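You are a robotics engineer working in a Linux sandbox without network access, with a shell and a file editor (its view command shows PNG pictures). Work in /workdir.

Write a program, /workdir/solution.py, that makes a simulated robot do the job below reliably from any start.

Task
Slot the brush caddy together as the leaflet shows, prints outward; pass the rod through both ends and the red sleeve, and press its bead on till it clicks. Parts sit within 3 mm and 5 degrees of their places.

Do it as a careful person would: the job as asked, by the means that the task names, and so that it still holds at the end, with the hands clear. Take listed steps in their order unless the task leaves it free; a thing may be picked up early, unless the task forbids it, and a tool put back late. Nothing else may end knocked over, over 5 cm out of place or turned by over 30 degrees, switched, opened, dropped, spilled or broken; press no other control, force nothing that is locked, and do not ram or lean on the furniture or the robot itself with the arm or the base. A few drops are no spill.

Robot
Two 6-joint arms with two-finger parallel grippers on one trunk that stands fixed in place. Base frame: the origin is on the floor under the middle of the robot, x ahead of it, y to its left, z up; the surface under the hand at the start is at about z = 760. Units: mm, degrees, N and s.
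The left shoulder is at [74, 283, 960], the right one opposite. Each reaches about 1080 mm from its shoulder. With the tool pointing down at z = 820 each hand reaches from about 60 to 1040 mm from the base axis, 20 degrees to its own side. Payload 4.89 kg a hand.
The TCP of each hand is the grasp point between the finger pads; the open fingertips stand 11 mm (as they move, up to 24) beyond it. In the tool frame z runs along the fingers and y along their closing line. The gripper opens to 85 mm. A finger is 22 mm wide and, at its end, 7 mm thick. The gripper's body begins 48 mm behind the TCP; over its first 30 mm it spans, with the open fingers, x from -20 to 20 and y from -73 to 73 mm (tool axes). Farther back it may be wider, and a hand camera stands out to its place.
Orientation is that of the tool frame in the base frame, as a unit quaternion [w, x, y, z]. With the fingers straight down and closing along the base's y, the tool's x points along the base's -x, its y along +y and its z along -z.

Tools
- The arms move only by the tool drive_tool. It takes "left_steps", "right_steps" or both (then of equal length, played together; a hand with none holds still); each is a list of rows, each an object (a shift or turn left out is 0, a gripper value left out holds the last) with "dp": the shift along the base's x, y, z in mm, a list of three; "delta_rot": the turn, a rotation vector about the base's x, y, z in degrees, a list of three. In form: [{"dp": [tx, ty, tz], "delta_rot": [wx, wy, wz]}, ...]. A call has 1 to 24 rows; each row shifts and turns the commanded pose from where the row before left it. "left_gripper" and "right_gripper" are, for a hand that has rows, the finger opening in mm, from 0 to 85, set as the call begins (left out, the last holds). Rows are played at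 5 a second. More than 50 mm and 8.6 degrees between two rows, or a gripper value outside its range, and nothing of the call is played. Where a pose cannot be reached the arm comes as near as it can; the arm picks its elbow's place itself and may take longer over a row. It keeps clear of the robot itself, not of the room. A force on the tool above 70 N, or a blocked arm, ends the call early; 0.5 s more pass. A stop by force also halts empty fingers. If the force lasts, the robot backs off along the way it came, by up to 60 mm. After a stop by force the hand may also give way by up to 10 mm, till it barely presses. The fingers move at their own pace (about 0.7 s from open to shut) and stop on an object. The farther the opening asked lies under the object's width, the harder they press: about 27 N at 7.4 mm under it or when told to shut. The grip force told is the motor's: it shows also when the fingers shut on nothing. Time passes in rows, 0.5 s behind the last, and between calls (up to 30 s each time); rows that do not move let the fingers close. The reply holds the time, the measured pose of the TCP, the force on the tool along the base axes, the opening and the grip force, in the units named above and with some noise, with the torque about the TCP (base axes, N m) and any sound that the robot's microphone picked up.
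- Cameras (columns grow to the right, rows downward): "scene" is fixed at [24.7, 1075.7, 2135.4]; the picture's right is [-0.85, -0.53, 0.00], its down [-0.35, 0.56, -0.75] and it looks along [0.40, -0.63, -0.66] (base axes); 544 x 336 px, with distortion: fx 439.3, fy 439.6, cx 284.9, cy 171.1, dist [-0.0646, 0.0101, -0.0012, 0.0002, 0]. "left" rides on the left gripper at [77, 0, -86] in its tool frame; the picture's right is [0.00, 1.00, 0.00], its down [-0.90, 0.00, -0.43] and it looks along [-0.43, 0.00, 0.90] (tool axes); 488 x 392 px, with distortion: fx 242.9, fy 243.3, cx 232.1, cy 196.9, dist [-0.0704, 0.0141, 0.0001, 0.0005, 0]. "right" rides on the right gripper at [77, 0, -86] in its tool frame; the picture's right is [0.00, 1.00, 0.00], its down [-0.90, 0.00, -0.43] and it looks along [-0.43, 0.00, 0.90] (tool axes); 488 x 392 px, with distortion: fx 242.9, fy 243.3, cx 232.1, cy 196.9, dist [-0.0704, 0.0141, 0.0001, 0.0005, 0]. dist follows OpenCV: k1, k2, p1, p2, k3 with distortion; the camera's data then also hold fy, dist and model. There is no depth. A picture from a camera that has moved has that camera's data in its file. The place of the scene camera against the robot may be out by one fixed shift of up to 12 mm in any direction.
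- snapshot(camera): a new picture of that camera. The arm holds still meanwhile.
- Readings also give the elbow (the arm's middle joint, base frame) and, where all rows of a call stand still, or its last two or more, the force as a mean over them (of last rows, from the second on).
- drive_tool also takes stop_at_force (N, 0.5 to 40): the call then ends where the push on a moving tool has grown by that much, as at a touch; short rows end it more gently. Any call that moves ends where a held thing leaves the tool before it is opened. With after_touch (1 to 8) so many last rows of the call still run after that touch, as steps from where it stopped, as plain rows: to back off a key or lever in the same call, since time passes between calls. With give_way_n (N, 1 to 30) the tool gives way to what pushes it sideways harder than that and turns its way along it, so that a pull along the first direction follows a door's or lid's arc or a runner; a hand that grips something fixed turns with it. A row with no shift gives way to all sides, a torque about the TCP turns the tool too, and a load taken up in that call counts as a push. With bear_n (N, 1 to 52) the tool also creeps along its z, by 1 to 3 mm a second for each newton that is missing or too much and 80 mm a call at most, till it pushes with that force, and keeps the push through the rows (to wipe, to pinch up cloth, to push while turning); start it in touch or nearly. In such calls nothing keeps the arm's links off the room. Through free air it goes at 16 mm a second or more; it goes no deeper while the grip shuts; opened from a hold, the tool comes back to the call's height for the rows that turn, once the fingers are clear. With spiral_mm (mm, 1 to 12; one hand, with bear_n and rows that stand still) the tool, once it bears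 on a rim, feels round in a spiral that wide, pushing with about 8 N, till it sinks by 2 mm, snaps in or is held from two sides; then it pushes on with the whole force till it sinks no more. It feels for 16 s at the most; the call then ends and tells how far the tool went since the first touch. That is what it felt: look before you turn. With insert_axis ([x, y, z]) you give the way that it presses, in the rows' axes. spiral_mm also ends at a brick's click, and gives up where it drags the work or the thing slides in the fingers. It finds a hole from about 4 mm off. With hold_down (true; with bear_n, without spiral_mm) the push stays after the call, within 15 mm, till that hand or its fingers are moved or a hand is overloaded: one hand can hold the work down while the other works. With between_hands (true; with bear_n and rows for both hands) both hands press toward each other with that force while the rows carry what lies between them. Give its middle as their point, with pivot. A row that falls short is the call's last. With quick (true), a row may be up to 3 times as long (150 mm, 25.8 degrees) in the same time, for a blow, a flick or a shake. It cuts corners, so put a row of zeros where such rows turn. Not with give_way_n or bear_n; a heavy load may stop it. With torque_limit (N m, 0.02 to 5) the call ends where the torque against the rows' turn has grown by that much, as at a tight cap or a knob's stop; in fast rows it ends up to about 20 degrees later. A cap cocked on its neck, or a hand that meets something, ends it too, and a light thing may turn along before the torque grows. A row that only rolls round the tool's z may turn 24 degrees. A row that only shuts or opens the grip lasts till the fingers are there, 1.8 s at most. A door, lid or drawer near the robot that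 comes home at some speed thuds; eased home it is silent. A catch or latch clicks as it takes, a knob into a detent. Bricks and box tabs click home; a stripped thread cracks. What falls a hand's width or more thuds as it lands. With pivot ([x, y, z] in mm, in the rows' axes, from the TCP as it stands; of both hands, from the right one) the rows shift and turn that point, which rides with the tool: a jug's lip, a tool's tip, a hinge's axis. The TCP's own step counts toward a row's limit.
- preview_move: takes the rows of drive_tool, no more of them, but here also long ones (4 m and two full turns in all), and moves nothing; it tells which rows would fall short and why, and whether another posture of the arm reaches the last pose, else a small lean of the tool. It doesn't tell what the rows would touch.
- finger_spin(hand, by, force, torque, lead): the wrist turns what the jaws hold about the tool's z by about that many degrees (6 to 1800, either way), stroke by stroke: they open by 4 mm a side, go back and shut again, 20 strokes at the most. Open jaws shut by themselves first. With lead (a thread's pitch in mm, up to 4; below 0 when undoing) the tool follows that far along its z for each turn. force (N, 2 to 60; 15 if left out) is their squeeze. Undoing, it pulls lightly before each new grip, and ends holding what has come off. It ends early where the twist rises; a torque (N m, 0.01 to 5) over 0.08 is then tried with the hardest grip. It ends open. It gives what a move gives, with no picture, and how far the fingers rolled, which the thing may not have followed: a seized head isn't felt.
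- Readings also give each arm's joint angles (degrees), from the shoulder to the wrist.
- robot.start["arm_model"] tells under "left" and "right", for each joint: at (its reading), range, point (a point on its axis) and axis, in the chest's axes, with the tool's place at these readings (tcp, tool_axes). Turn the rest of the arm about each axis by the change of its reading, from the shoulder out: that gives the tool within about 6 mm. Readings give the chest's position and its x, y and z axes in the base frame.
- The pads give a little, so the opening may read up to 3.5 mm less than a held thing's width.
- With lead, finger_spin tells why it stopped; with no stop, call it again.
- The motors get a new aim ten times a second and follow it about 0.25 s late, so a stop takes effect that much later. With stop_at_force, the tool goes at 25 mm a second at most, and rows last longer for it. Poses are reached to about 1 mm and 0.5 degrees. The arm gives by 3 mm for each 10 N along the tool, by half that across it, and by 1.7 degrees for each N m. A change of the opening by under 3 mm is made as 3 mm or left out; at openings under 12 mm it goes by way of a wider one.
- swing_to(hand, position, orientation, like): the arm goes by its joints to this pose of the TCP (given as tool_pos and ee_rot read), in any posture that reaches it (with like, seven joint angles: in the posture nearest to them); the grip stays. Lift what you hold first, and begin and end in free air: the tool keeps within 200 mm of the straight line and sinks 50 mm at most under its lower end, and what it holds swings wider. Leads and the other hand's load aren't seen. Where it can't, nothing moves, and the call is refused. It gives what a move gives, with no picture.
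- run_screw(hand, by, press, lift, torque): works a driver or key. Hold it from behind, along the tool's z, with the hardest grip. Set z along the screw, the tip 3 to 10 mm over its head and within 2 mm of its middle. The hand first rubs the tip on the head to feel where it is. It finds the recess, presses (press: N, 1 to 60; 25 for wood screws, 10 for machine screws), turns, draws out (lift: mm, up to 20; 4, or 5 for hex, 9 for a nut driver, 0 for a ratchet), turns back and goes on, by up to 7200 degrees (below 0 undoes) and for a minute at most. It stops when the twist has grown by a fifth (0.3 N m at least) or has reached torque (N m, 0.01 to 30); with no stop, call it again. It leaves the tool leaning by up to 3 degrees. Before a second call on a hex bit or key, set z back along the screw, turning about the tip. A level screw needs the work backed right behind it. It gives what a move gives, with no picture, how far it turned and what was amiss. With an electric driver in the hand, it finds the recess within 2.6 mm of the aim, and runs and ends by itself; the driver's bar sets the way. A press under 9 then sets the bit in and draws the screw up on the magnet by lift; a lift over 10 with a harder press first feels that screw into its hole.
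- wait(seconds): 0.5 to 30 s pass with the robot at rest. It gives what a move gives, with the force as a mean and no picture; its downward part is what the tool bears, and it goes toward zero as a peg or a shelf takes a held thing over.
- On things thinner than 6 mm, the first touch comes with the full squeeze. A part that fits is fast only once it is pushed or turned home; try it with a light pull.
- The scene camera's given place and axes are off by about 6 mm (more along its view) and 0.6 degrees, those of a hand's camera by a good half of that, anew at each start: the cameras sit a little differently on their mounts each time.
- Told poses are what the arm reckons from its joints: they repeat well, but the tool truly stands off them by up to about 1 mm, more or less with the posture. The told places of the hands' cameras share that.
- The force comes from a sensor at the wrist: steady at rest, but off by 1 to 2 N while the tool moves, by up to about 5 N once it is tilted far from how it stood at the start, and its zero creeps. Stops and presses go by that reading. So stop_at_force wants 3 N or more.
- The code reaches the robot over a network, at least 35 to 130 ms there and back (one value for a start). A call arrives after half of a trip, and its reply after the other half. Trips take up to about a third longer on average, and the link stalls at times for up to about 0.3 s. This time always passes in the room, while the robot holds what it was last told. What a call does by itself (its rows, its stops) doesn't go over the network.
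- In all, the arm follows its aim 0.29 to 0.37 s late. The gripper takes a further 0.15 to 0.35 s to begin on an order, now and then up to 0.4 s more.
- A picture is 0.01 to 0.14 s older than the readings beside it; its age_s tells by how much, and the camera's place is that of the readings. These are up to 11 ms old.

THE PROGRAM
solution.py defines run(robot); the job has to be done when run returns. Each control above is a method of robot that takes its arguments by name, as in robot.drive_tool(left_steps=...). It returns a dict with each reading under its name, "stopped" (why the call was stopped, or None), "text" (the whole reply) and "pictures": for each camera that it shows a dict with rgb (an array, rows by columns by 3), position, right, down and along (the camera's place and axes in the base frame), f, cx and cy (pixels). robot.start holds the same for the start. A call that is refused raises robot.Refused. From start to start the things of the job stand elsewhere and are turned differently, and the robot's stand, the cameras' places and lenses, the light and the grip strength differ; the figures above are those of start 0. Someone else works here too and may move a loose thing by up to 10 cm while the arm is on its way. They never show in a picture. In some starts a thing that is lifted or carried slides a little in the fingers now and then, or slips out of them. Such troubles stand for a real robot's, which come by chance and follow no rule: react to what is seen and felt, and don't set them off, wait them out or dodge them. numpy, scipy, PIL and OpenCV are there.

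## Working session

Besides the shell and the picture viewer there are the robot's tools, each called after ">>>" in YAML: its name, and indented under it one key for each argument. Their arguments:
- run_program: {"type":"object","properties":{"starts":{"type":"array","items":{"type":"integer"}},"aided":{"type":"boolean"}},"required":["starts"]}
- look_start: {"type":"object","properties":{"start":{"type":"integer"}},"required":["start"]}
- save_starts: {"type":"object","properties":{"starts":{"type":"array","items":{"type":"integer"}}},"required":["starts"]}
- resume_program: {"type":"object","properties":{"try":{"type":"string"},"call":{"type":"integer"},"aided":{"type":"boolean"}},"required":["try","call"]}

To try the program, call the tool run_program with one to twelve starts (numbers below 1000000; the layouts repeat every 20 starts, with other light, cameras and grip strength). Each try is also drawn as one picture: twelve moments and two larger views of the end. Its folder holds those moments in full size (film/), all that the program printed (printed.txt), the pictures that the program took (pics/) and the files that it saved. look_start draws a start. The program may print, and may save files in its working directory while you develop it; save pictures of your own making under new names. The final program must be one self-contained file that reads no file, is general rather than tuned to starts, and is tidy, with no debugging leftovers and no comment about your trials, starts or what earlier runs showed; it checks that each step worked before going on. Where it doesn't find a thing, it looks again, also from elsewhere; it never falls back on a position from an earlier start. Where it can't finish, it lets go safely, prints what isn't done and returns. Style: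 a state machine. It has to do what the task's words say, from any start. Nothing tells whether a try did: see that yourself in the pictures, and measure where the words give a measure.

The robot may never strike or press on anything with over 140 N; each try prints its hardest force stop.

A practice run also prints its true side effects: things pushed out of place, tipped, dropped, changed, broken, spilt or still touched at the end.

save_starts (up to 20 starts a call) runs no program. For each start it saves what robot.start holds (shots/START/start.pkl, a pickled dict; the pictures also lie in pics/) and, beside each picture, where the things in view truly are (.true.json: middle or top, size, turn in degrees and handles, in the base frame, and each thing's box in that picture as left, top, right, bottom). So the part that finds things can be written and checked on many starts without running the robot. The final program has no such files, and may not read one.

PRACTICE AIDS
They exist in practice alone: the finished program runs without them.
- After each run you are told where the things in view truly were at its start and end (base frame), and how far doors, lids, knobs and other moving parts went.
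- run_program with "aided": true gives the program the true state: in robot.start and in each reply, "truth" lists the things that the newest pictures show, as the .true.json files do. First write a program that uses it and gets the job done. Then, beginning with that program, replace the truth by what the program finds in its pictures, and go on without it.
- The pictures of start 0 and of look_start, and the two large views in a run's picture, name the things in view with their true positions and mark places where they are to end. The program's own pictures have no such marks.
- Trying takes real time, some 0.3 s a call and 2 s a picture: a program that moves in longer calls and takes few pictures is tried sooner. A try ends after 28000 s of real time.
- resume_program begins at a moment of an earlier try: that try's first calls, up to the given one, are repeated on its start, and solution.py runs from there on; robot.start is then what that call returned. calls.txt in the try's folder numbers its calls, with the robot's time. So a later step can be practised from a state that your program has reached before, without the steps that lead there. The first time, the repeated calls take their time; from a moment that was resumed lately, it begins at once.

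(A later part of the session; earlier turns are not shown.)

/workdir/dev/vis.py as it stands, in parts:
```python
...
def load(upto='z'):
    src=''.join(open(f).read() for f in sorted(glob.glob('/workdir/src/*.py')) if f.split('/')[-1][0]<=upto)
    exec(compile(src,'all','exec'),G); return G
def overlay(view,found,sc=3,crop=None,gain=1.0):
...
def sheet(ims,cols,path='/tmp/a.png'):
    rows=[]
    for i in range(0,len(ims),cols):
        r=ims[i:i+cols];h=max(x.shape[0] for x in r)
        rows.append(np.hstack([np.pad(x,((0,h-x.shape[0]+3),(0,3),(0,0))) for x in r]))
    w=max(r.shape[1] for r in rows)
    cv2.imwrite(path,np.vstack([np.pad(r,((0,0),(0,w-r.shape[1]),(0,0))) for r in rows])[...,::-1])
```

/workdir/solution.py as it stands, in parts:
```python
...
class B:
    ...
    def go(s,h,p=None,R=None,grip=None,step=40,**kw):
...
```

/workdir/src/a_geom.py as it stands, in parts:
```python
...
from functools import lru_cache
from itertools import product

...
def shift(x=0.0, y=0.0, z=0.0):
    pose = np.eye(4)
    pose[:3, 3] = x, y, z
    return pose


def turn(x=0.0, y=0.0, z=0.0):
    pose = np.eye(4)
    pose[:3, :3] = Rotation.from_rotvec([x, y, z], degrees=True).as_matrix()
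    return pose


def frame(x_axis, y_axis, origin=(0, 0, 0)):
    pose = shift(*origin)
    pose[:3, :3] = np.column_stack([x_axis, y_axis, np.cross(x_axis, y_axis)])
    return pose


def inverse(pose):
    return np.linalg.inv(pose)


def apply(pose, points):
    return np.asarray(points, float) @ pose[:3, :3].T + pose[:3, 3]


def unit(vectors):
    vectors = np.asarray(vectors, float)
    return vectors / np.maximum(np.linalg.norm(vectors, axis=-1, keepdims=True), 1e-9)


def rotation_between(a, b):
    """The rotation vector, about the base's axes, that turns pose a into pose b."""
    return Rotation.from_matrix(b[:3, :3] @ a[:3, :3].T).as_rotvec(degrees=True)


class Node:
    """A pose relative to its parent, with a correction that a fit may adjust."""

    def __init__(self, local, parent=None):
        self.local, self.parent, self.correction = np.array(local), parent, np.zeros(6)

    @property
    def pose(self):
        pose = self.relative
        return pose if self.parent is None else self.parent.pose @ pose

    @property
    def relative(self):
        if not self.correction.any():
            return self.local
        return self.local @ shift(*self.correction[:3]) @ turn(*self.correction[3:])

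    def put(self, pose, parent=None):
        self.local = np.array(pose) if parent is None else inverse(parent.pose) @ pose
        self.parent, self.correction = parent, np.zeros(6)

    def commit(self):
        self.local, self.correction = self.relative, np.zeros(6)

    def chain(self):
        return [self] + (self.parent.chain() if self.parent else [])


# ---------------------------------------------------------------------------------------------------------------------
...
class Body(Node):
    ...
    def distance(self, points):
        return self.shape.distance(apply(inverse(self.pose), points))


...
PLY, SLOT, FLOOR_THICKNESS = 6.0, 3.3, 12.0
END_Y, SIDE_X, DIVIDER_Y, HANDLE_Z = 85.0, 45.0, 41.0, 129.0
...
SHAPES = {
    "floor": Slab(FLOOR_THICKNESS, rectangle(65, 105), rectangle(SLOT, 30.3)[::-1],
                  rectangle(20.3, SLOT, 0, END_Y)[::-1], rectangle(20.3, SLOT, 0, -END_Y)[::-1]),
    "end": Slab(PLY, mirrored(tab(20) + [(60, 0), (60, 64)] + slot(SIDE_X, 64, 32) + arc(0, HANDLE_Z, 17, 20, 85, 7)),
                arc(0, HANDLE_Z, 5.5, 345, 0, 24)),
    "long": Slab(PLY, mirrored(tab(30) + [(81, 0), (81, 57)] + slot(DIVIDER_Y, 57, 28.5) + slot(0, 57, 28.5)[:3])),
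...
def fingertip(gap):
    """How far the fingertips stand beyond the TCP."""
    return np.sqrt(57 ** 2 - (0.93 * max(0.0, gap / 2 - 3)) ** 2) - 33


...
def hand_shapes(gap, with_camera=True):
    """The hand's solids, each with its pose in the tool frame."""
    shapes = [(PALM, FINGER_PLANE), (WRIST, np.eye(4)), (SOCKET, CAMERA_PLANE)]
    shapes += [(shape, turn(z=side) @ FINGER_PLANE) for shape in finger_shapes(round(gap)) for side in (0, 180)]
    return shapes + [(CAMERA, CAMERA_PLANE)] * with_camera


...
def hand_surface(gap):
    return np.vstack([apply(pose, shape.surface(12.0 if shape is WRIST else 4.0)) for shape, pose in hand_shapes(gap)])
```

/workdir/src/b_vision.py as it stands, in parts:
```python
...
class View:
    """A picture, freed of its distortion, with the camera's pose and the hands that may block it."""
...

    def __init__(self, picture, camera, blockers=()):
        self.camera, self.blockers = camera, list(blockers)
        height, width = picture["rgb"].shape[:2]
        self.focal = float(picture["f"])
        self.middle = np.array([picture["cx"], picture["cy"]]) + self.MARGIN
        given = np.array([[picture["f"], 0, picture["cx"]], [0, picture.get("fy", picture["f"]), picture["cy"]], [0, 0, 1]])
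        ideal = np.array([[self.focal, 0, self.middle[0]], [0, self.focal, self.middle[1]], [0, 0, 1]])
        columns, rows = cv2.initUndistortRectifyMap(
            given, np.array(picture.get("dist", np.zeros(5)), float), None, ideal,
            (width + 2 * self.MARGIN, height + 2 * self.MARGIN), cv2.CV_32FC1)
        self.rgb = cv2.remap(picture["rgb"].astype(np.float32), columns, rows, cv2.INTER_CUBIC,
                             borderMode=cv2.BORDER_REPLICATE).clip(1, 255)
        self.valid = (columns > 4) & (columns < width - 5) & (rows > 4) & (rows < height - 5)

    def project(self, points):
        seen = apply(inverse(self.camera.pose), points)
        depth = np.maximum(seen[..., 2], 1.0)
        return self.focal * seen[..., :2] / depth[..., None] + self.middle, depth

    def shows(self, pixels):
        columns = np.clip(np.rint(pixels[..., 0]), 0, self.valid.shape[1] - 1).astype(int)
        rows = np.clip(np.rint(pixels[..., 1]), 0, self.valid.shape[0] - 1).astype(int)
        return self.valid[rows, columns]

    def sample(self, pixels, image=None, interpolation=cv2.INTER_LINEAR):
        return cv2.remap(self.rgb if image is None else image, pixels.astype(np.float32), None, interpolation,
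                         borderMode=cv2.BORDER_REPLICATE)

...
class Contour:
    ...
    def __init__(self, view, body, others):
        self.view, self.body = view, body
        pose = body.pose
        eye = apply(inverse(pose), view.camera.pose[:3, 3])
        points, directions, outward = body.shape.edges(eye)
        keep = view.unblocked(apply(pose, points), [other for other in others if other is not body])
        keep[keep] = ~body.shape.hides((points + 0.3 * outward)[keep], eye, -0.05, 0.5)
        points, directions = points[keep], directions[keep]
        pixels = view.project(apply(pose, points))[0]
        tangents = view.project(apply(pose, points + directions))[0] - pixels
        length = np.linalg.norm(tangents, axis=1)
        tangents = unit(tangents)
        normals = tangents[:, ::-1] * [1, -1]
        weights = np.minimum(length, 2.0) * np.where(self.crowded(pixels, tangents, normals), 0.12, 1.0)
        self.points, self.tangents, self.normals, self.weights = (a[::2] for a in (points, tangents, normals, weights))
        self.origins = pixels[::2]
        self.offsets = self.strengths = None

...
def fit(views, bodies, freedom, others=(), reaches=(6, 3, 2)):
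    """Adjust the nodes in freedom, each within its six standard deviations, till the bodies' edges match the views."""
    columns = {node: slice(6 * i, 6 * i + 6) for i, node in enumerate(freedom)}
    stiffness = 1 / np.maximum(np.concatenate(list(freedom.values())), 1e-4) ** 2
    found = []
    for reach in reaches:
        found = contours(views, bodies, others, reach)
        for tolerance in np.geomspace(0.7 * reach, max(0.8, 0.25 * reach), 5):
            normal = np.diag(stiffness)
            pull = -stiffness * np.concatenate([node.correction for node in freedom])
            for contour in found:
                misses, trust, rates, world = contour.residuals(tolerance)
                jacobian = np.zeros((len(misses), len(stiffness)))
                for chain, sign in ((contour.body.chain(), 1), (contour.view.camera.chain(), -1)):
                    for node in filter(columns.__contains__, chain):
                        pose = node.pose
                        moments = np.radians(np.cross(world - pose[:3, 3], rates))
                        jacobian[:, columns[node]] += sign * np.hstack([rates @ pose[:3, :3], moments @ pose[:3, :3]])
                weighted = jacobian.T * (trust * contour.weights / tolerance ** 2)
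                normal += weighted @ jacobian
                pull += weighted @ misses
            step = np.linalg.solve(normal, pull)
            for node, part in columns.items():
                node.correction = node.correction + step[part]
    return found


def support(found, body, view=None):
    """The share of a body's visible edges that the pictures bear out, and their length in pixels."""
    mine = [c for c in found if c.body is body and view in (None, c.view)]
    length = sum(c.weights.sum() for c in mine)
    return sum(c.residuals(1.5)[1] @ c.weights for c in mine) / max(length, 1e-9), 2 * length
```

View /tmp/a.png

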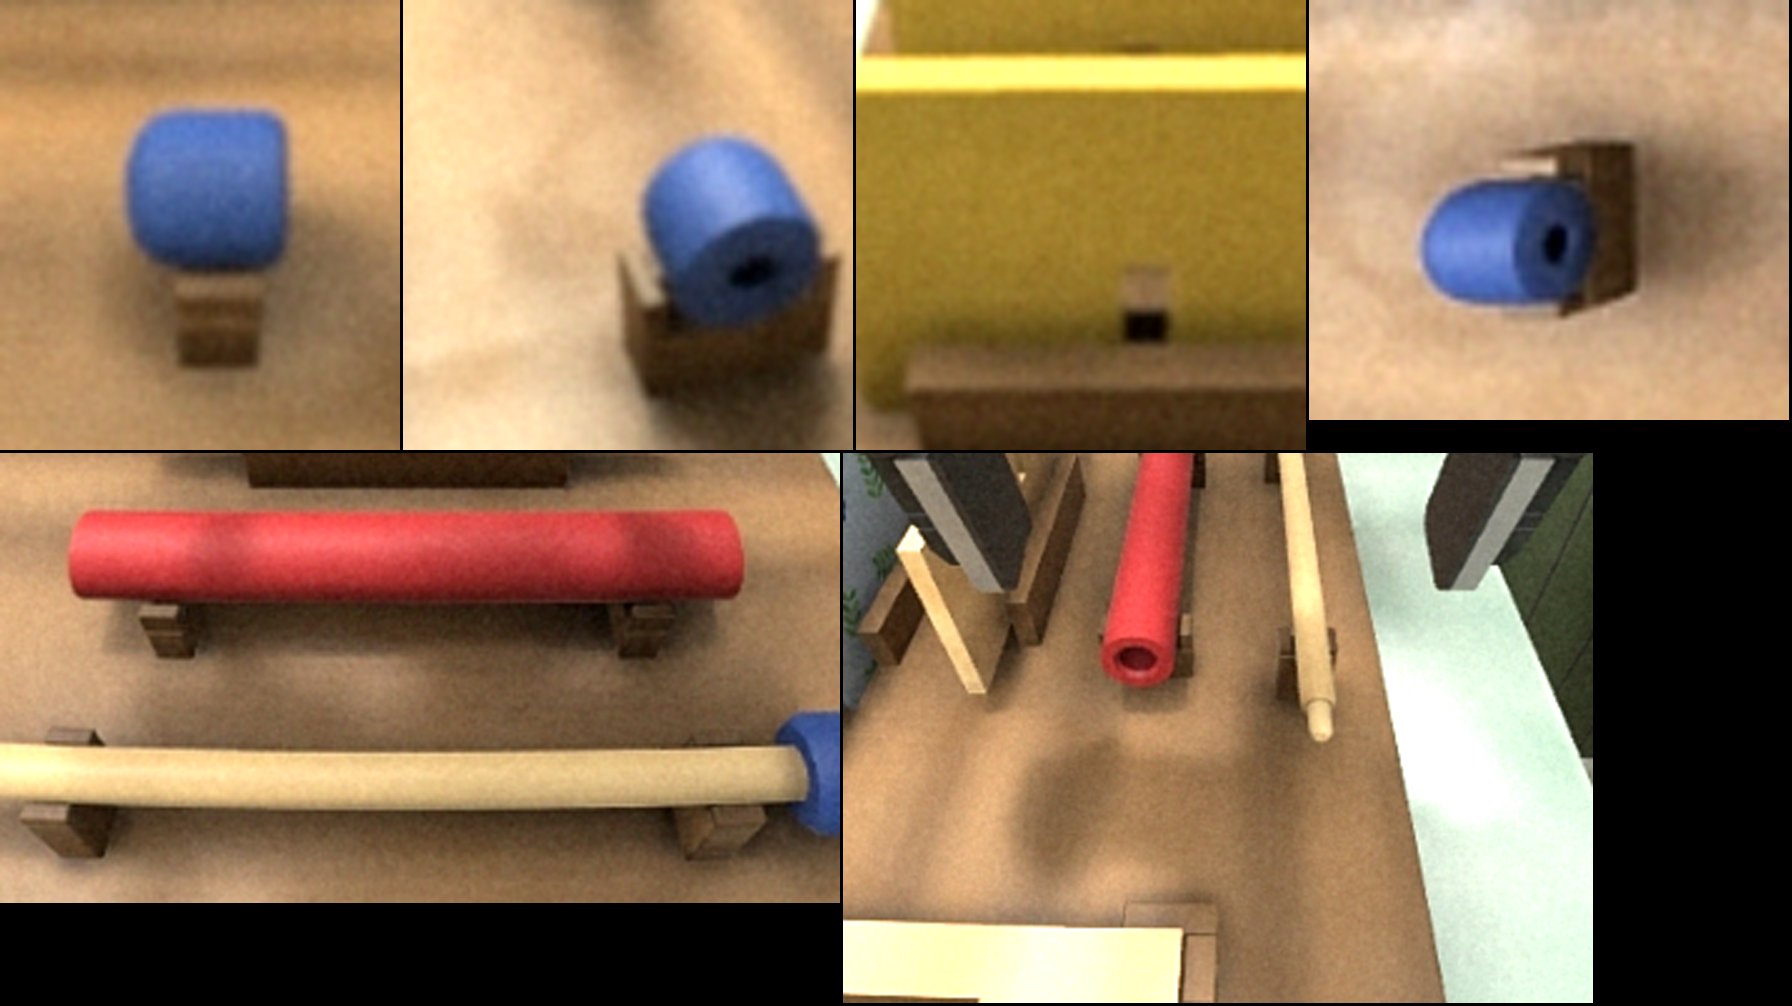

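```bash
cd /workdir; python - <<'E'
s=open('src/a_geom.py').read()
s=s.replace('''    def chain(self):
        return [self] + (self.parent.chain() if self.parent else [])
''','''    def chain(self):
        """The nodes that this pose hangs on, each with its own pose."""
        return [(self, self.pose)] + (self.parent.chain() if self.parent else [])
''')
s=s.replace('''class Node:
''','''def difference(a, b):
    """How far two poses lie apart, in mm and in degrees."""
    return np.linalg.norm(a[:3, 3] - b[:3, 3]), np.linalg.norm(rotation_between(a, b))


def attitude(yaw=0.0, tilt=0.0):
    """A tool that points down. At yaw 0 its camera is on the robot's side; tilt leans its fingers away from there."""
    return turn(z=yaw) @ turn(y=180 - tilt)


def lean_and_yaw(tool):
    """A tool's lean from the plumb line, as a rotation vector, and its yaw."""
    up = -tool[:3, 2]
    lean = unit(np.cross(Z, up)) * np.degrees(np.arccos(np.clip(up[2], -1, 1)))
    upright = turn(*-lean) @ tool
    return np.append(lean, np.degrees(np.arctan2(-upright[1, 0], -upright[0, 0])))


def path(start, goal, stride, angle=8.0):
    """Evenly spaced tool poses after start up to goal. The yaw never passes 180, where the wrist's range ends."""
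    a, b = (np.append(tool[:3, 3], lean_and_yaw(tool)) for tool in (start, goal))
    count = max(1, int(np.ceil(max(np.linalg.norm((b - a)[:3]) / stride,
                                   (np.linalg.norm((b - a)[3:6]) + abs(b - a)[6]) / angle))))
    return [shift(*c[:3]) @ turn(*c[3:6]) @ attitude(c[6]) for c in np.linspace(a, b, count + 1)[1:]]


class Node:
''')
open('src/a_geom.py','w').write(s)
s=open('src/b_vision.py').read()
s=s.replace('''    def __init__(self, picture, camera, blockers=()):
        self.camera, self.blockers = camera, list(blockers)
''','''    def __init__(self, picture, tool, mount, blockers):
        self.tool, self.mount, self.blockers = tool, mount, blockers
''')
s=s.replace('''    def project(self, points):
        seen = apply(inverse(self.camera.pose), points)''','''    @property
    def pose(self):
        return self.tool.pose @ self.mount.pose

    def chain(self):
        return [(self.mount, self.pose)] + self.tool.chain()

    def project(self, points):
        seen = apply(inverse(self.pose), points)''')
s=s.replace('self.camera.pose','self.pose').replace('view.camera.pose','view.pose')
s=s.replace('''                for chain, sign in ((contour.body.chain(), 1), (contour.view.camera.chain(), -1)):
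                    for node in filter(columns.__contains__, chain):
                        pose = node.pose
''','''                for chain, sign in ((contour.body.chain(), 1), (contour.view.chain(), -1)):
                    for node, pose in (link for link in chain if link[0] in columns):
''')
s=s.replace('''    stiffness = 1 / np.maximum(np.concatenate(list(freedom.values())), 1e-4) ** 2''','''    stiffness = 1 / np.maximum(np.concatenate(list(freedom.values())), 1e-4) ** 2''')
open('src/b_vision.py','w').write(s)
E
cat > src/d_hand.py <<'E'
# ---------------------------------------------------------------------------------------------------------------------
# The arms

class Setback(Exception):
    """A step has not gone as planned."""


class Dropped(Setback):
    """A part has left the fingers."""


def camera_pose(picture):
    pose = shift(*picture["position"])
    pose[:3, :3] = Rotation.from_matrix(np.column_stack([picture[k] for k in ("right", "down", "along")])).as_matrix()
    return pose


class Hand:
    """One arm with its gripper and camera. tool is where it stands, aim where it was last told to go."""

    ROWS = 24

    def __init__(self, robot, name, side):
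        self.robot, self.name, self.side = robot, name, side
        self.load = None
        self.read(robot.start)
        self.aim = self.tool.local
        self.told_mount = inverse(self.aim) @ camera_pose(robot.start["pictures"][name])
        self.mount = Node(self.told_mount)

    def read(self, reply):
        w, *xyz = reply[f"{self.name}_ee_rot"]
        pose = shift(*reply[f"{self.name}_tool_pos"])
        pose[:3, :3] = Rotation.from_quat([*xyz, w]).as_matrix()
        self.tool = Node(pose)
        self.gap = reply[f"{self.name}_finger_gap"]
        self.force = np.array(reply[f"{self.name}_wrist_force"])
        self.heard = reply["text"]
        if self.load:
            self.load.parent = self.tool

    def bodies(self, with_camera=True):
        return [Body(shape, pose, self.tool) for shape, pose in hand_shapes(self.gap, with_camera)]

    def surface(self):
        """Points all over the hand and its load, in the tool frame."""
        points = hand_surface(round(self.gap))
        return np.vstack([points, apply(self.load.relative, self.load.points)]) if self.load else points

    def look(self, other):
        picture = self.robot.snapshot(camera=self.name)["pictures"][self.name]
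        self.tool.local = camera_pose(picture) @ inverse(self.told_mount)
        return View(picture, self.tool, self.mount, self.bodies(with_camera=False) + other.bodies())

    def rows(self, poses):
        return [{"dp": (b[:3, 3] - a[:3, 3]).tolist(), "delta_rot": rotation_between(a, b).tolist()}
                for a, b in zip([self.aim] + poses, poses)]

    def through(self, goals, stride, angle=8.0):
        poses = [self.aim]
        for goal in goals:
            poses += path(poses[-1], goal, stride, angle)
        return poses[1:]

    def reaches(self, *goals):
        reply = self.robot.preview_move(**{f"{self.name}_steps": self.rows(self.through(goals, 300.0, 45.0))})
        return f"{self.name} hand would fall short" not in reply

    def drive(self, *goals, stride=30.0, **options):
        """Move through the goals. Returns why the move was stopped, or None."""
        poses = self.through(goals, stride)
        for first in range(0, len(poses), self.ROWS):
            start, run = self.aim, poses[first:first + self.ROWS]
            reply = self.robot.drive_tool(**{f"{self.name}_steps": self.rows(run)}, **options)
            self.aim = run[-1]
            self.take_in(reply, start)
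            if reply["stopped"]:
                return reply["stopped"]
        return None

    def take_in(self, reply, start):
        """Bring the aim and the load up to date after a move that began at start."""
        self.read(reply)
        if reply["stopped"] and "row's line" in reply["stopped"]:
            way = unit(self.aim[:3, 3] - start[:3, 3])
            self.aim = shift(*way * (way @ (self.tool.local[:3, 3] - self.aim[:3, 3]))) @ self.aim
        elif reply["stopped"]:
            self.aim = self.tool.local
        if self.load and (self.gap < 2 or "left the tool" in (reply["stopped"] or "")):
            raise Dropped(f"the {self.load.kind} slipped out of the {self.name} hand", self.unload())

    def move(self, *goals, stride=30.0):
        stopped = self.drive(*goals, stride=stride)
        if stopped or difference(self.tool.local, self.aim)[0] > 10:
            raise Setback(f"the {self.name} hand did not get there: {stopped or 'out of reach'}")

    def feel(self, way, force, stride=2.0):
        """Go straight along the way, but stop at a touch of that force. Returns the distance that is left."""
        goal = shift(*way) @ self.aim
        self.drive(goal, stride=stride, stop_at_force=force)
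        return unit(way) @ (goal[:3, 3] - self.tool.local[:3, 3])

    def set_gap(self, gap):
        if abs(gap - self.gap) > 2:
            self.drive(self.aim, **{f"{self.name}_gripper": gap})

    def unload(self):
        part, self.load = self.load, None
        if part:
            part.put(part.pose)
        return part

    def release(self, gap):
        part = self.unload()
        self.set_gap(gap)
        return part

    def eye_pose(self, target, yaw, tilt, distance):
        """The tool pose that puts the target in the middle of the picture."""
        camera = attitude(yaw, tilt) @ self.mount.pose
        return shift(*(target - apply(camera, distance * Z))) @ attitude(yaw, tilt)


E
cat > src/e_bench.py <<'E'
# ---------------------------------------------------------------------------------------------------------------------
# The work place: what is known to stand where, and moving and measuring among it

FIXED = [0, 0, 0, 0, 0, 0]
TOOL_ERROR = [0.5, 0.5, 0.5, 0.1, 0.1, 0.1]
MOUNT_ERROR = [4, 4, 4, 0.6, 0.6, 0.6]
CADDY_PLAY = [0.3, 0.3, 0.1, 0.05, 0.05, 0.1]
SEATED_PLAY = [0.3, 0.3, 0.3, 0.4, 0.4, 0.2]
LOOSE = [3, 3, 3, 3, 3, 3]
RACK_HEIGHT = 28.0


class Part(Body):
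    def __init__(self, kind, local, parent=None):
        super().__init__(SHAPES[kind], local, parent)
        self.kind, self.points = kind, SHAPES[kind].surface(4.0)
        self.is_plate = isinstance(self.shape, Slab)

    @property
    def middle(self):
        return apply(self.pose, (self.shape.low + self.shape.high) / 2)


class Bench:
    def __init__(self, robot):
        self.left, self.right = Hand(robot, "left", 1), Hand(robot, "right", -1)
        self.caddy = Node(np.eye(4))
        self.floor = Part("floor", shift(z=-FLOOR_THICKNESS / 2), self.caddy)
        self.parts = []

    def other(self, hand):
        return self.right if hand is self.left else self.left

    def at(self, x=0.0, y=0.0, z=0.0):
        return apply(self.caddy.pose, [x, y, z])

    @property
    def board(self):
        return self.at(z=-FLOOR_THICKNESS)[2]

    @property
    def seated(self):
        return [part for part in self.parts if part.parent is self.caddy]

    def clearance(self, hand, poses, ignored=(), surface=None):
        """The least distance, up to 24 mm, of the hand and its load at these poses from all other known things."""
        surface = hand.surface() if surface is None else surface
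        points = np.vstack([apply(pose, surface) for pose in poses])
        least = 24.0
        for body in [self.floor] + self.parts + self.other(hand).bodies():
            if body is not hand.load and body not in ignored:
                local = apply(inverse(body.pose), points)
                near = ((local > body.shape.low - least) & (local < body.shape.high + least)).all(1)
                least = body.shape.distance(local[near]).min(initial=least)
        return min(least, points[:, 2].min() - self.board)

    def route(self, hand, goal, margin=12.0):
        """The lowest way to the goal that keeps clear of things and racks: up, across and down. None if there is none."""
        surface, start = hand.surface(), hand.aim
        ends = min(self.clearance(hand, [start]), margin) - 1, min(self.clearance(hand, [goal]), margin) - 1
        if ends[1] < 0:
            return None
        for rise in np.arange(0, 260, 15.0):
            level = min(start[2, 3], goal[2, 3]) + rise
            a, b = (shift(z=max(0.0, level - pose[2, 3])) @ pose for pose in (start, goal))
            across = [a] + path(a, b, 12.0, 6.0)
            lowest = min(apply(pose, surface)[:, 2].min() for pose in across)
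            if lowest > self.board + RACK_HEIGHT + margin and self.clearance(hand, across) >= margin:
                upright = path(start, a, 8.0), path(b, goal, 8.0)
                clear = all(self.clearance(hand, poses) >= min(least, 2.0) for poses, least in zip(upright, ends))
                return [a, b, goal] if clear else None
        return None

    def try_travel(self, hand, goal):
        goals = self.route(hand, goal)
        if goals is None or not hand.reaches(*goals):
            return False
        hand.move(*goals)
        return True

    def travel(self, hand, goal):
        if not self.try_travel(hand, goal):
            raise Setback(f"the {hand.name} hand has no clear way")

    def park(self, hand):
        goal = shift(*self.at(-20, hand.side * 300, 260)) @ attitude()
        if difference(hand.aim, goal)[0] > 1:
            self.travel(hand, goal)

    def look(self, hand):
        return hand.look(self.other(hand))

    def look_at(self, hand, target, *stations):
        """A view of the target from the first of the stations (yaw, tilt, distance) that the hand can take."""
        if not hand.load:
            hand.set_gap(85)
        for extra in (0, 50, 100):
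            for yaw, tilt, distance in stations:
                goal = hand.eye_pose(target, yaw, tilt, distance + extra)
                if self.clearance(hand, [goal]) > 20 and self.try_travel(hand, goal):
                    return self.look(hand)
        raise Setback(f"the {hand.name} hand has no place to look from")

    def measure(self, views, subjects, reaches=(8, 4, 2, 2)):
        """Fit the subjects, each within its deviations, against the floor and the seated parts."""
        anchors = [part for part in self.seated if part not in subjects]
        freedom = {**{view.tool: TOOL_ERROR for view in views}, **{part: SEATED_PLAY for part in anchors},
                   self.caddy: CADDY_PLAY, **subjects}
        bodies = [self.floor] + anchors + [node for node in subjects if isinstance(node, Part)]
        found = fit(views, bodies, freedom, [part for part in self.parts if part not in bodies], reaches)
        for node in [self.caddy, *subjects]:
            node.commit()
        return found

    def nudge(self, hand, goal):
        """Move the hand so that its load comes from where it was measured to the goal."""
        target = goal @ inverse(hand.load.pose) @ hand.tool.local
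        hand.move(target, stride=10.0)
        for _ in range(2):
            miss = target[:3, 3] - hand.tool.local[:3, 3]
            if np.linalg.norm(miss) > 0.35:
                hand.move(shift(*miss) @ hand.aim)


E
cat > src/f_job.py <<'E'
# ---------------------------------------------------------------------------------------------------------------------
# The leaflet's steps, in the caddy's frame

class Step:
    """A plate's place, with the hand and fingertip pose that seat it and the stations from which to watch that.

    hover is the height over the place at which the plate is lined up, let_go the height at which it is let go, and
    skew the turn with which it is lowered between parts that leave it little room.
    """

    def __init__(self, name, kind, place, hand, fingertips, hover, stations, let_go=0.0, skew=0.0):
        self.name, self.kind, self.place, self.hand, self.stations = name, kind, place, hand, stations
        self.hover, self.let_go, self.skew = hover, let_go, skew
        self.grasp = inverse(place) @ shift(*place[:3, 3]) @ fingertips @ shift(z=-fingertip(PLY))


FROM_RIGHT = [(60, 30, 230), (40, 30, 230)]
FROM_LEFT = [(-30, 30, 240), (-50, 30, 240)]
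PLATE_STEPS = [
    Step("left end", "end", frame(-X, Z, (0, END_Y, 0)), "left", shift(z=108) @ attitude(0), 16, FROM_RIGHT),
    Step("right end", "end", frame(X, Z, (0, -END_Y, 0)), "left", shift(z=108) @ attitude(0), 16, FROM_RIGHT),
    Step("long divider", "long", frame(Y, Z), "right", shift(z=33) @ attitude(90, -5), 16, FROM_LEFT, skew=20),
    Step("near side", "side", frame(-Y, Z, (-SIDE_X, 0, 0)), "right", shift(z=36) @ attitude(90), 70, FROM_LEFT),
    Step("far side", "side", frame(Y, Z, (SIDE_X, 0, 0)), "right", shift(z=36) @ attitude(90), 70, FROM_LEFT),
    Step("left short divider", "short", frame(X, Z, (0, DIVIDER_Y, 0)), "left", shift(-14, 0, 44) @ attitude(0, 38),
         70, FROM_RIGHT, let_go=10),
    Step("middle short divider", "short", frame(X, Z), "left", shift(-22, 0, 34) @ attitude(0), 70, FROM_RIGHT),
    Step("right short divider", "short", frame(X, Z, (0, -DIVIDER_Y, 0)), "left", shift(-14, 0, 44) @ attitude(0, 38),
         70, FROM_RIGHT, let_go=10),
]
PLATE_IN_HAND = [3, 3, 0.3, 0.4, 0.4, 3]
CALIBRATION_STATIONS = [(0, -15), (0, 20), (-80, 15), (40, 0)]


class Job(Bench):
    def __init__(self, robot):
        super().__init__(robot)
        self.robot = robot
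        self.steps = list(PLATE_STEPS)
        self.part = None

    @property
    def step(self):
        return self.steps[0]

    @property
    def hand(self):
        return getattr(self, self.step.hand)

    def survey(self):
        dev_find_floor(self)
        return self.calibrate

    def calibrate(self):
        views = []
        for hand in (self.left, self.right):
            self.park(hand)
        for hand in (self.left, self.right):
            for yaw, tilt in CALIBRATION_STATIONS:
                views.append(self.look_at(hand, self.at(), (hand.side * yaw, tilt, 310)))
            views.append(self.look_at(hand, self.at(0, hand.side * 250, 20), (0, 10, 330)))
            self.park(hand)
        mounts = {hand.mount: MOUNT_ERROR for hand in (self.left, self.right)}
        self.measure(views, {**mounts, self.caddy: [5, 5, 5, 0.3, 0.3, 3]}, (16, 8, 4, 2))
        dev_find_parts(self)
        self.measure(views, {**mounts, **{part: LOOSE for part in self.parts}}, (5, 3, 2))
        return self.choose

    def choose(self):
        if not self.steps:
            return self.take_sleeve
        loose = [part for part in self.parts if part.kind == self.step.kind and part.parent is None]
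        self.part = min(loose, key=lambda part: part.pose[0, 3])
        return self.pick

    def grip(self, hand, part, grasps, opening, width, approach=50.0):
        """Take the part by the best of the grasps, after a last look at it."""
        self.park(self.other(hand)) if not self.other(hand).load else None
        grasp = min(grasps, key=lambda g: abs(lean_and_yaw(part.pose @ g)[3] + hand.side * 30))
        hand.set_gap(opening)
        self.travel(hand, shift(z=approach) @ part.pose @ grasp)
        found = self.measure([self.look(hand)], {part: [1, 1, 1, 1, 1, 1]}, (5, 3, 2))
        goal = part.pose @ grasp
        hand.move(shift(z=approach) @ goal)
        if hand.feel(-approach * Z, 6, stride=5.0) > 2:
            raise Setback(f"the fingers met something above the {part.kind}")
        hand.set_gap(0)
        hand.move(hand.aim)
        if abs(hand.gap - width) > 3.5:
            raise Setback(f"the fingers missed the {part.kind}")
        held = inverse(hand.tool.pose) @ part.pose
        part.put(hand.tool.pose @ shift(y=-held[1, 3]) @ held, hand.tool)
        hand.load = part

    def pick(self):
        flips = [np.eye(4)] if self.step.kind in ("end", "side") else [np.eye(4), turn(y=180)]
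        part, hand = self.part, self.hand
        flip = min(flips, key=lambda f: abs(lean_and_yaw(part.pose @ f @ self.step.grasp)[3] + hand.side * 30))
        part.put(part.pose @ flip)
        self.grip(hand, part, [self.step.grasp], 26, PLY)
        hand.move(shift(z=RACK_HEIGHT + 13) @ hand.aim, stride=12.0)
        return self.carry

    def carry(self):
        step, hand = self.step, self.hand
        hover = self.caddy.pose @ shift(z=step.hover) @ step.place
        holder = inverse(hand.load.relative)
        self.travel(hand, hover @ shift(y=25 if not step.skew else 0) @ turn(y=step.skew) @ holder)
        hand.move(hover @ holder, stride=10.0)
        return self.line_up

    def line_up(self):
        step, hand, eye = self.step, self.hand, self.other(self.hand)
        hover = shift(z=step.hover) @ step.place
        watch = self.look_at(eye, self.at(*hover[:3, 3]) + 15 * Z, *step.stations)
        for _ in range(3):
            self.measure([self.look(hand), watch], {self.part: PLATE_IN_HAND})
            away, turned = difference(self.part.pose, self.caddy.pose @ hover)
            self.nudge(hand, self.caddy.pose @ hover)
            if away < 1.2 and turned < 0.8:
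                break
            watch = self.look(eye)
        return self.insert

    def insert(self):
        step, hand = self.step, self.hand
        left = hand.feel(-(step.hover - step.let_go + 1) * Z, 7)
        print(step.name, "left", left, hand.force)
        if left > 3:
            hand.move(shift(z=step.hover - step.let_go + 1 - left) @ hand.aim, stride=10.0)
            self.tries = getattr(self, "tries", 0) + 1
            if self.tries > 4:
                raise Setback("stuck")
            return self.line_up
        hand.release(15)
        hand.move(shift(z=60) @ hand.aim, stride=15.0)
        self.part.put(self.caddy.pose @ step.place, self.caddy)
        return self.check

    def check(self):
        step, hand = self.step, self.hand
        self.measure([self.look(hand), self.look(self.other(hand))], {self.part: LOOSE})
        print(step.name, np.round(self.part.relative[:3, 3] - step.place[:3, 3], 1), np.round(rotation_between(step.place, self.part.relative), 1))
        self.steps.pop(0)
        return self.choose

    def take_sleeve(self):
        self.park(self.left)
        self.park(self.right)
        return None


def run(robot):
    job = Job(robot)
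    state = job.survey
    while state:
        state = state()
E
cat > dev/stub.py <<'E'

def dev_find_floor(job):
    t=[t for t in job.robot.start["truth"]["things"] if t["name"]=="caddy floor"] if isinstance(job.robot.start["truth"],dict) else [t for t in job.robot.start["truth"] if t["name"]=="caddy floor"]
    job.caddy.put(shift(*t[0]["centre"])@shift(z=6))
def dev_find_parts(job):
    c=job.at();P=frame(-Y,Z)
    for k,p in [('end',(20,205,810)),('end',(80,205,810)),('long',(5,-260,810)),('side',(55,-260,800)),('side',(105,-260,800)),('short',(-40,340,800)),('short',(15,340,800)),('short',(70,340,800))]:
        job.parts.append(Part(k,shift(c[0]+p[0],c[1]+p[1],p[2])@P))
    job.parts+=[Part('sleeve',shift(c[0]-48,c[1]-260,825)@turn(x=-90)),Part('rod',shift(c[0]-100.5,c[1]-349,826)@turn(x=-90)),Part('bead',shift(c[0]-55,c[1]+202,825)@turn(x=90))]
E
cat > dev/hook.py <<'E'

# ---- development hook
import pickle as _pk, time as _tm, io as _io, sys as _sys, base64 as _b64, traceback as _tb, zlib as _zl
np.set_printoptions(precision=2,suppress=True,linewidth=200)
class _Rec:
    def __init__(s,robot):
        s._r=robot; s.start=robot.start; s.Refused=robot.Refused; s.log=[('start',{},robot.start)]; s.n=0; s.t=0
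    def __getattr__(s,name):
        def call(**kw):
            s.n+=1
            try: r=getattr(s._r,name)(**kw)
            except s.Refused as e:
                s.log.append((name,kw,str(e))); raise
            s.log.append((name,kw,r)); s.t=r.get('time',s.t)
            if r.get('stopped') and 'as much as was asked' not in r['stopped']: print('   #%d stopped: %s'%(s.n,r['stopped']))
            for k in r:
                if 'sound' in k or 'heard' in k: print('   #%d %s: %s'%(s.n,k,r[k]))
            return r
        return call
class _P(_pk.Pickler):
    def persistent_id(s,o):
        if isinstance(o,_Rec): return 'robot'
        if isinstance(o,type) and globals().get(o.__name__) is o and o.__module__==__name__: return 'g:'+o.__name__
        if isinstance(o,Shape):
            for k,v in SHAPES.items():
                if v is o: return 's:'+k
        if isinstance(o,Step): return 'p:'+o.name
class _U(_pk.Unpickler):
    def persistent_load(s,p):
        if p=='robot': return s.robot
        if p[0]=='g': return globals()[p[2:]]
        if p[0]=='s': return SHAPES[p[2:]]
        if p[0]=='p': return [x for v in globals().values() for x in (v if isinstance(v,list) else [v]) if isinstance(x,Step) and x.name==p[2:]][0]
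_measure=Bench.measure
def _m(self,views,subjects,*a,**k):
    before={n:n.relative for n in subjects}
    f=_measure(self,views,subjects,*a,**k)
    out=[]
    for n in subjects:
        d=inverse(before[n])@n.relative
        out.append('%s d%s r%s %s'%(getattr(n,'kind','node'),d[:3,3].round(1),Rotation.from_matrix(d[:3,:3]).as_rotvec(degrees=True).round(1),
          ' '.join('%.2f/%d'%support(f,n,v) for v in views[:3]) if isinstance(n,Part) else ''))
    _m.k=getattr(_m,'k',0)+1
    print('   M%d #%d'%(_m.k,self.left.robot.n),'\n      '.join(out),'| floor %.2f/%d'%support(f,self.floor))
    if 'DEV_SHOW' in globals(): DEV_SHOW(_m.k,views,f,self)
    return f
Bench.measure=_m
def _wrap(name):
    f=getattr(Job,name)
    def g(self):
        r=self.left.robot
        print('[%s] #%d t=%.0f cpu=%.0f'%(name,r.n,r.t,_tm.process_time()))
        try:
            b=_io.BytesIO();_P(b).dump((name,{k:v for k,v in self.__dict__.items()}));r.states[r.n]=r.states.get(r.n) or b.getvalue()
        except Exception as e: print('nopickle',e)
        return f(self)
    g.__name__=name
    setattr(Job,name,g)
for _n,_f in list(vars(Job).items()):
    if callable(_f) and not _n.startswith('_') and _f.__code__.co_argcount==1 and _n not in getattr(Job,'HELPERS',('work',)): _wrap(_n)
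_run=run
def run(robot):
    r=_Rec(robot); r.states={}
    try:
        if DEV_STATE:
            u=_U(_io.BytesIO(_zl.decompress(_b64.b64decode(DEV_STATE))));u.robot=r;name,d=u.load();r.n=DEV_CALL
            def init(self,robot): self.__dict__.update(d); self.survey=getattr(self,DEV_ENTRY or name)
            Job.__init__=init
        _run(r)
    except Exception: print(_tb.format_exc())
    finally:
        print('END #%d t=%.0f cpu=%.0f'%(r.n,r.t,_tm.process_time()))
        if 'DEV_SHOW' not in globals(): _pk.dump(dict(log=r.log,states=r.states,state=DEV_STATE,call=DEV_CALL,entry=DEV_ENTRY),open('rec.pkl','wb'))
E
cat > dev/build.py <<'E'
import sys,glob,pickle,base64,zlib,os
# build.py [final | dev [RUN CALL [ENTRY]]]
def source(): return ''.join(open(f).read() for f in sorted(glob.glob('/workdir/src/*.py')))
def dev(state='',call=0,entry=''):
    return source()+(open('/workdir/dev/stub.py').read() if os.path.exists('/workdir/dev/stub.py') else '')+'\nDEV_STATE=%r\nDEV_CALL=%d\nDEV_ENTRY=%r\n'%(state,call,entry)+open('/workdir/dev/hook.py').read()
if __name__=='__main__':
    a=sys.argv[1:]
    if a and a[0]=='final': s=source()
    elif len(a)>1:
        st=pickle.load(open(glob.glob('/workdir/runs/%s*'%a[1])[0]+'/rec.pkl','rb'))['states'][int(a[2])]
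        s=dev(base64.b64encode(zlib.compress(st)).decode(),int(a[2]),a[3] if len(a)>3 else '')
    else: s=dev()
    compile(s,'solution.py','exec'); open('/workdir/solution.py','w').write(s); print(len(s.splitlines()),'lines')
E
cat > dev/replay.py <<'E'
import sys,glob,pickle,numpy as np,base64,zlib
sys.path.insert(0,'/workdir/dev'); import build,vis
# replay.py RUN [from=CALL] [show=k,k] [stop=k] [crop=..] [sc=..]
o=dict(a.split('=') for a in sys.argv[2:]); run=glob.glob('/workdir/runs/%s*'%sys.argv[1])[0]
R=pickle.load(open(run+'/rec.pkl','rb')); log=R['log']; state,call,entry=R['state'],R['call'],R['entry']
if 'from' in o:
    n=int(o['from']); log=[log[0]]+log[1+n-call:]; call=n; entry=''; state=base64.b64encode(zlib.compress(R['states'][n])).decode()
class Done(BaseException): pass
class Robot:
    class Refused(Exception): pass
    start=log[0][2]; i=0
    def __getattr__(s,name):
        def f(**kw):
            s.i+=1
            if s.i>=len(log) or log[s.i][0]!=name: print('replay diverges at',s.i+call,name); raise Done
            if isinstance(log[s.i][2],str): raise s.Refused(log[s.i][2])
            return log[s.i][2]
        return f
G=vis.G; G['__name__']='sol'; ims=[]; show=[int(k) for k in o.get('show','').split(',') if k]
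def DEV_SHOW(k,views,found,job):
    if k in show:
        for v in views: ims.append(vis.overlay(v,found,sc=float(o.get('sc',2)),crop=int(o.get('crop',0)),gain=float(o.get('gain',1.2))))
    G['last']=(views,found,job)
    if k>=int(o.get('stop',max(show) if show else 1e9)): raise Done
G['DEV_SHOW']=DEV_SHOW
open('/tmp/sol_replay.py','w').write(build.dev(state,call,entry))
exec(compile(build.dev(state,call,entry),'/tmp/sol_replay.py','exec'),G)
if 'pre' in o: exec(open(o['pre']).read(),G)
try: G['run'](Robot())
except Done: pass
if ims: vis.sheet(ims,int(o.get('cols',2)))
if 'post' in o: exec(open(o['post']).read(),G)
E
python dev/build.py
```

```text
995 lines
```

>>> run_program:
  starts: [1]
  aided: true

```text
start 1: the program ran to its end; ended at 0 s after 0 calls; force stops 0; side effects: none; picture: runs/007_start1/film.png
truly, at the start (base frame, mm): berry end panel middle [550.0, 225.0, 878.0], turned -90.0 degrees; long divider middle [475.0, -240.0, 833.0], turned -90.0 degrees; flower side panel middle [575.0, -240.0, 832.0], turned -90.0 degrees; flower side panel middle [525.0, -240.0, 832.0], turned -90.0 degrees; short divider middle [540.0, 360.0, 828.0], turned -90.0 degrees; short divider middle [485.0, 360.0, 828.0], turned -90.0 degrees; short divider middle [430.0, 360.0, 828.0], turned -90.0 degrees; handle sleeve middle [422.0, -240.0, 825.0], turned 5.0 degrees; handle rod middle [369.0, -236.0, 827.0], turned 180.0 degrees; drying box door middle [801.0, -226.0, 887.0], turned to 0.0 degrees (shut 0.0, open 110.0); mixing cup middle [732.0, 358.0, 795.0], turned -90.0 degrees; paint cup middle [720.0, 450.0, 790.0], turned -90.0 degrees; bead jar lid middle [870.0, 460.0, 847.0], turned -90.0 degrees; wax tin middle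 [750.0, 245.0, 770.0], turned -90.0 degrees; leaflet middle [930.0, -265.0, 1133.0], turned -90.0 degrees; bead bowl middle [850.0, 340.0, 783.0], turned -90.0 degrees
truly, at the end (base frame, mm): berry end panel middle [550.0, 225.0, 878.0], turned -90.0 degrees; long divider middle [475.0, -240.0, 833.0], turned -90.0 degrees; flower side panel middle [575.0, -240.0, 832.0], turned -90.0 degrees; flower side panel middle [525.0, -240.0, 832.0], turned -90.0 degrees; short divider middle [540.0, 360.0, 828.0], turned -90.0 degrees; short divider middle [485.0, 360.0, 828.0], turned -90.0 degrees; short divider middle [430.0, 360.0, 828.0], turned -90.0 degrees; handle sleeve middle [422.0, -240.0, 825.0], turned 5.0 degrees; handle rod middle [369.0, -236.0, 827.0], turned 180.0 degrees; drying box door middle [801.0, -226.0, 887.0], turned to 0.0 degrees (shut 0.0, open 110.0); mixing cup middle [732.0, 358.0, 795.0], turned -90.0 degrees; paint cup middle [720.0, 450.0, 790.0], turned -90.0 degrees; bead jar lid middle [870.0, 460.0, 847.0], turned -90.0 degrees; wax tin middle [750.0, 245.0, 770.0], turned -90.0 degrees; leaflet middle [930.0, -265.0, 1133.0], turned -90.0 degrees; bead bowl middle [850.0, 340.0, 783.0], turned -90.0 degrees
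truly, parts that move: drying box door turns from 0 (shut) to 110 (open) degrees: 0 at the start, 0 to 0 on the way, 0 at the end
[survey] #0 t=0 cpu=1
Traceback (most recent call last):
  File "solution.py", line 991, in run
    _run(r)
    ~~~~^^^
  File "solution.py", line 909, in run
    state = state()
  File "solution.py", line 978, in g
    return f(self)
  File "solution.py", line 803, in survey
    dev_find_floor(self)
    ~~~~~~~~~~~~~~^^^^^^
  File "solution.py", line 913, in dev_find_floor
    job.caddy.put(shift(*t[0]["centre"])@shift(z=6))
                         ~^^^
IndexError: list index out of range

END #0 t=0 cpu=1
```

```bash
cd /workdir; cat > src/c_find.py <<'E'
# ---------------------------------------------------------------------------------------------------------------------
# Finding things

def find_floor(view):
    """The pose of the floor's top face, known by its three dark mortises in a row, or None."""
    dents = cv2.morphologyEx(np.log(cv2.GaussianBlur(view.rgb.mean(2), (0, 0), 0.8)), cv2.MORPH_BLACKHAT, np.ones((13, 13)))
    _, _, stats, centres = cv2.connectedComponentsWithStats((view.valid & (dents > 0.45)).astype(np.uint8))
    rays = view.rays(centres[(stats[:, cv2.CC_STAT_AREA] > 20) & (stats[:, cv2.CC_STAT_AREA] < 1200)])
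    rays = rays[rays[:, 2] < -0.4]
    rays = rays / -rays[:, 2:]
    candidates = []
    for a, b in combinations(rays, 2):
        drop = 2 * END_Y / np.linalg.norm(a - b)
        if 150 < drop < 700 and np.linalg.norm(rays - (a + b) / 2, axis=1).min() * drop < 5:
            along = unit(a - b) * np.sign((a - b)[1])
            pose = frame(np.cross(along, Z), along, view.pose[:3, 3] + drop * (a + b) / 2)
            floor = Body(SHAPES["floor"], pose @ shift(z=-FLOOR_THICKNESS / 2))
            bright, dark = (np.log(view.sample(view.project(apply(pose, points))[0][None]).mean(2)) for points in (
                [(x, y, 0) for x in (-50, -30, 30, 50) for y in (-95, -60, 0, 60, 95)],
                [(x, y, 0) for x in (-14, 0, 14) for y in (-END_Y, END_Y)] + [(0, y, 0) for y in (-22, 0, 22)]))
            candidates.append((np.percentile(bright, 20) - np.percentile(dark, 80), floor))
    for _, floor in sorted(candidates, key=lambda candidate: -candidate[0])[:4]:
        share, length = support(fit([view], [floor], {floor: [4, 4, 15, 0.3, 0.3, 3]}), floor)
        if share > 0.5 and length > 250:
            return floor.pose @ shift(z=FLOOR_THICKNESS / 2)
    return None


E
python - <<'E'
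s=open('src/a_geom.py').read()
s=s.replace("from itertools import product","from itertools import combinations, product")
open('src/a_geom.py','w').write(s)
s=open('src/b_vision.py').read()
s=s.replace('''    def shows(self, pixels):''','''    def rays(self, pixels):
        return unit(np.column_stack([(pixels - self.middle) / self.focal, np.ones(len(pixels))])) @ self.pose[:3, :3].T

    def shows(self, pixels):''')
open('src/b_vision.py','w').write(s)
s=open('src/f_job.py').read()
s=s.replace('''        dev_find_floor(self)
        return self.calibrate
''','''        for ahead, aside, height in SURVEY_STATIONS:
            for hand in (self.left, self.right):
                goal = shift(ahead, hand.side * aside, max(height, hand.aim[2, 3])) @ attitude(0, -10)
                hand.move(shift(z=goal[2, 3] - hand.aim[2, 3]) @ hand.aim, goal)
            for hand in (self.left, self.right):
                pose = find_floor(self.look(hand))
                if pose is not None:
                    self.caddy.put(pose)
                    return self.calibrate
        raise Setback("the caddy's floor is not to be seen")
''')
s=s.replace('''CALIBRATION_STATIONS =''','''SURVEY_STATIONS = [(480, 170, 1120), (620, 170, 1180), (380, 170, 1120), (520, 380, 1200)]
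CALIBRATION_STATIONS =''')
open('src/f_job.py','w').write(s)
E
cat > dev/t4.py <<'E'
import sys,time,json; sys.path.insert(0,'dev')
from vis import *
globals().update(load('e'))
class R: pass
for s in range(20):
    r=R(); r.start=pickle.load(open(f'shots/{s}/start.pkl','rb')); r.snapshot=lambda camera: r.start
    b=Bench(r); out=[]
    for h in (b.left,b.right):
        t=time.time(); p=find_floor(b.look(h)); out.append((h.tool.pose[:3,3].round().tolist(),None if p is None else p[:3,3].round().tolist(),round(time.time()-t,1)))
    print(s,out)
E
python dev/t4.py; python dev/build.py
```

```text
0 [([624.0, 342.0, 1049.0], None, 0.1), ([528.0, -188.0, 1120.0], [623.0, 19.0, 807.0], 0.1)]
1 [([685.0, 340.0, 1049.0], None, 0.1), ([608.0, -251.0, 1069.0], None, 0.1)]
2 [([653.0, 286.0, 1107.0], None, 0.1), ([660.0, -408.0, 1051.0], [573.0, -190.0, 602.0], 0.1)]
3 [([550.0, 297.0, 1109.0], [566.0, 20.0, 813.0], 0.1), ([551.0, -235.0, 1042.0], [568.0, 20.0, 817.0], 0.1)]
4 [([556.0, 260.0, 1090.0], None, 0.1), ([588.0, -212.0, 1115.0], [467.0, 18.0, 812.0], 0.1)]
5 [([521.0, 207.0, 1095.0], [521.0, -26.0, 813.0], 0.1), ([491.0, -271.0, 1135.0], [525.0, -29.0, 809.0], 0.1)]
6 [([543.0, 136.0, 1113.0], [563.0, -81.0, 819.0], 0.1), ([506.0, -242.0, 1038.0], [569.0, -81.0, 815.0], 0.0)]
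7 [([500.0, 255.0, 1139.0], [522.0, 23.0, 804.0], 0.1), ([504.0, -245.0, 1121.0], [523.0, 18.0, 813.0], 0.0)]
8 [([519.0, 211.0, 1143.0], [467.0, -30.0, 810.0], 0.0), ([518.0, -211.0, 1099.0], [469.0, -34.0, 809.0], 0.1)]
9 [([687.0, 368.0, 1063.0], None, 0.0), ([631.0, -289.0, 1101.0], None, 0.1)]
10 [([468.0, 73.0, 1131.0], [515.0, -80.0, 819.0], 0.1), ([612.0, -408.0, 1065.0], None, 0.1)]
11 [([594.0, 229.0, 1057.0], None, 0.1), ([542.0, -258.0, 1046.0], None, 0.1)]
12 [([543.0, 139.0, 1105.0], [470.0, -80.0, 805.0], 0.0), ([613.0, -324.0, 1064.0], None, 0.2)]
13 [([540.0, 149.0, 1139.0], [420.0, -80.0, 816.0], 0.1), ([602.0, -429.0, 1062.0], None, 0.1)]
14 [([616.0, 333.0, 1092.0], None, 0.1), ([614.0, -289.0, 1104.0], None, 0.1)]
15 [([528.0, 190.0, 1088.0], [476.0, -28.0, 808.0], 0.1), ([638.0, -410.0, 1087.0], None, 0.1)]
16 [([553.0, 225.0, 1117.0], [571.0, -27.0, 811.0], 0.1), ([588.0, -300.0, 1088.0], [576.0, -35.0, 811.0], 0.1)]
17 [([555.0, 79.0, 1108.0], [621.0, -127.0, 808.0], 0.1), ([500.0, -417.0, 1049.0], [616.0, -130.0, 814.0], 0.1)]
18 [([640.0, 352.0, 1125.0], None, 0.1), ([598.0, -230.0, 1145.0], [471.0, 19.0, 803.0], 0.1)]
19 [([528.0, 186.0, 1062.0], None, 0.1), ([638.0, -426.0, 1091.0], None, 0.1)]
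1035 lines
```

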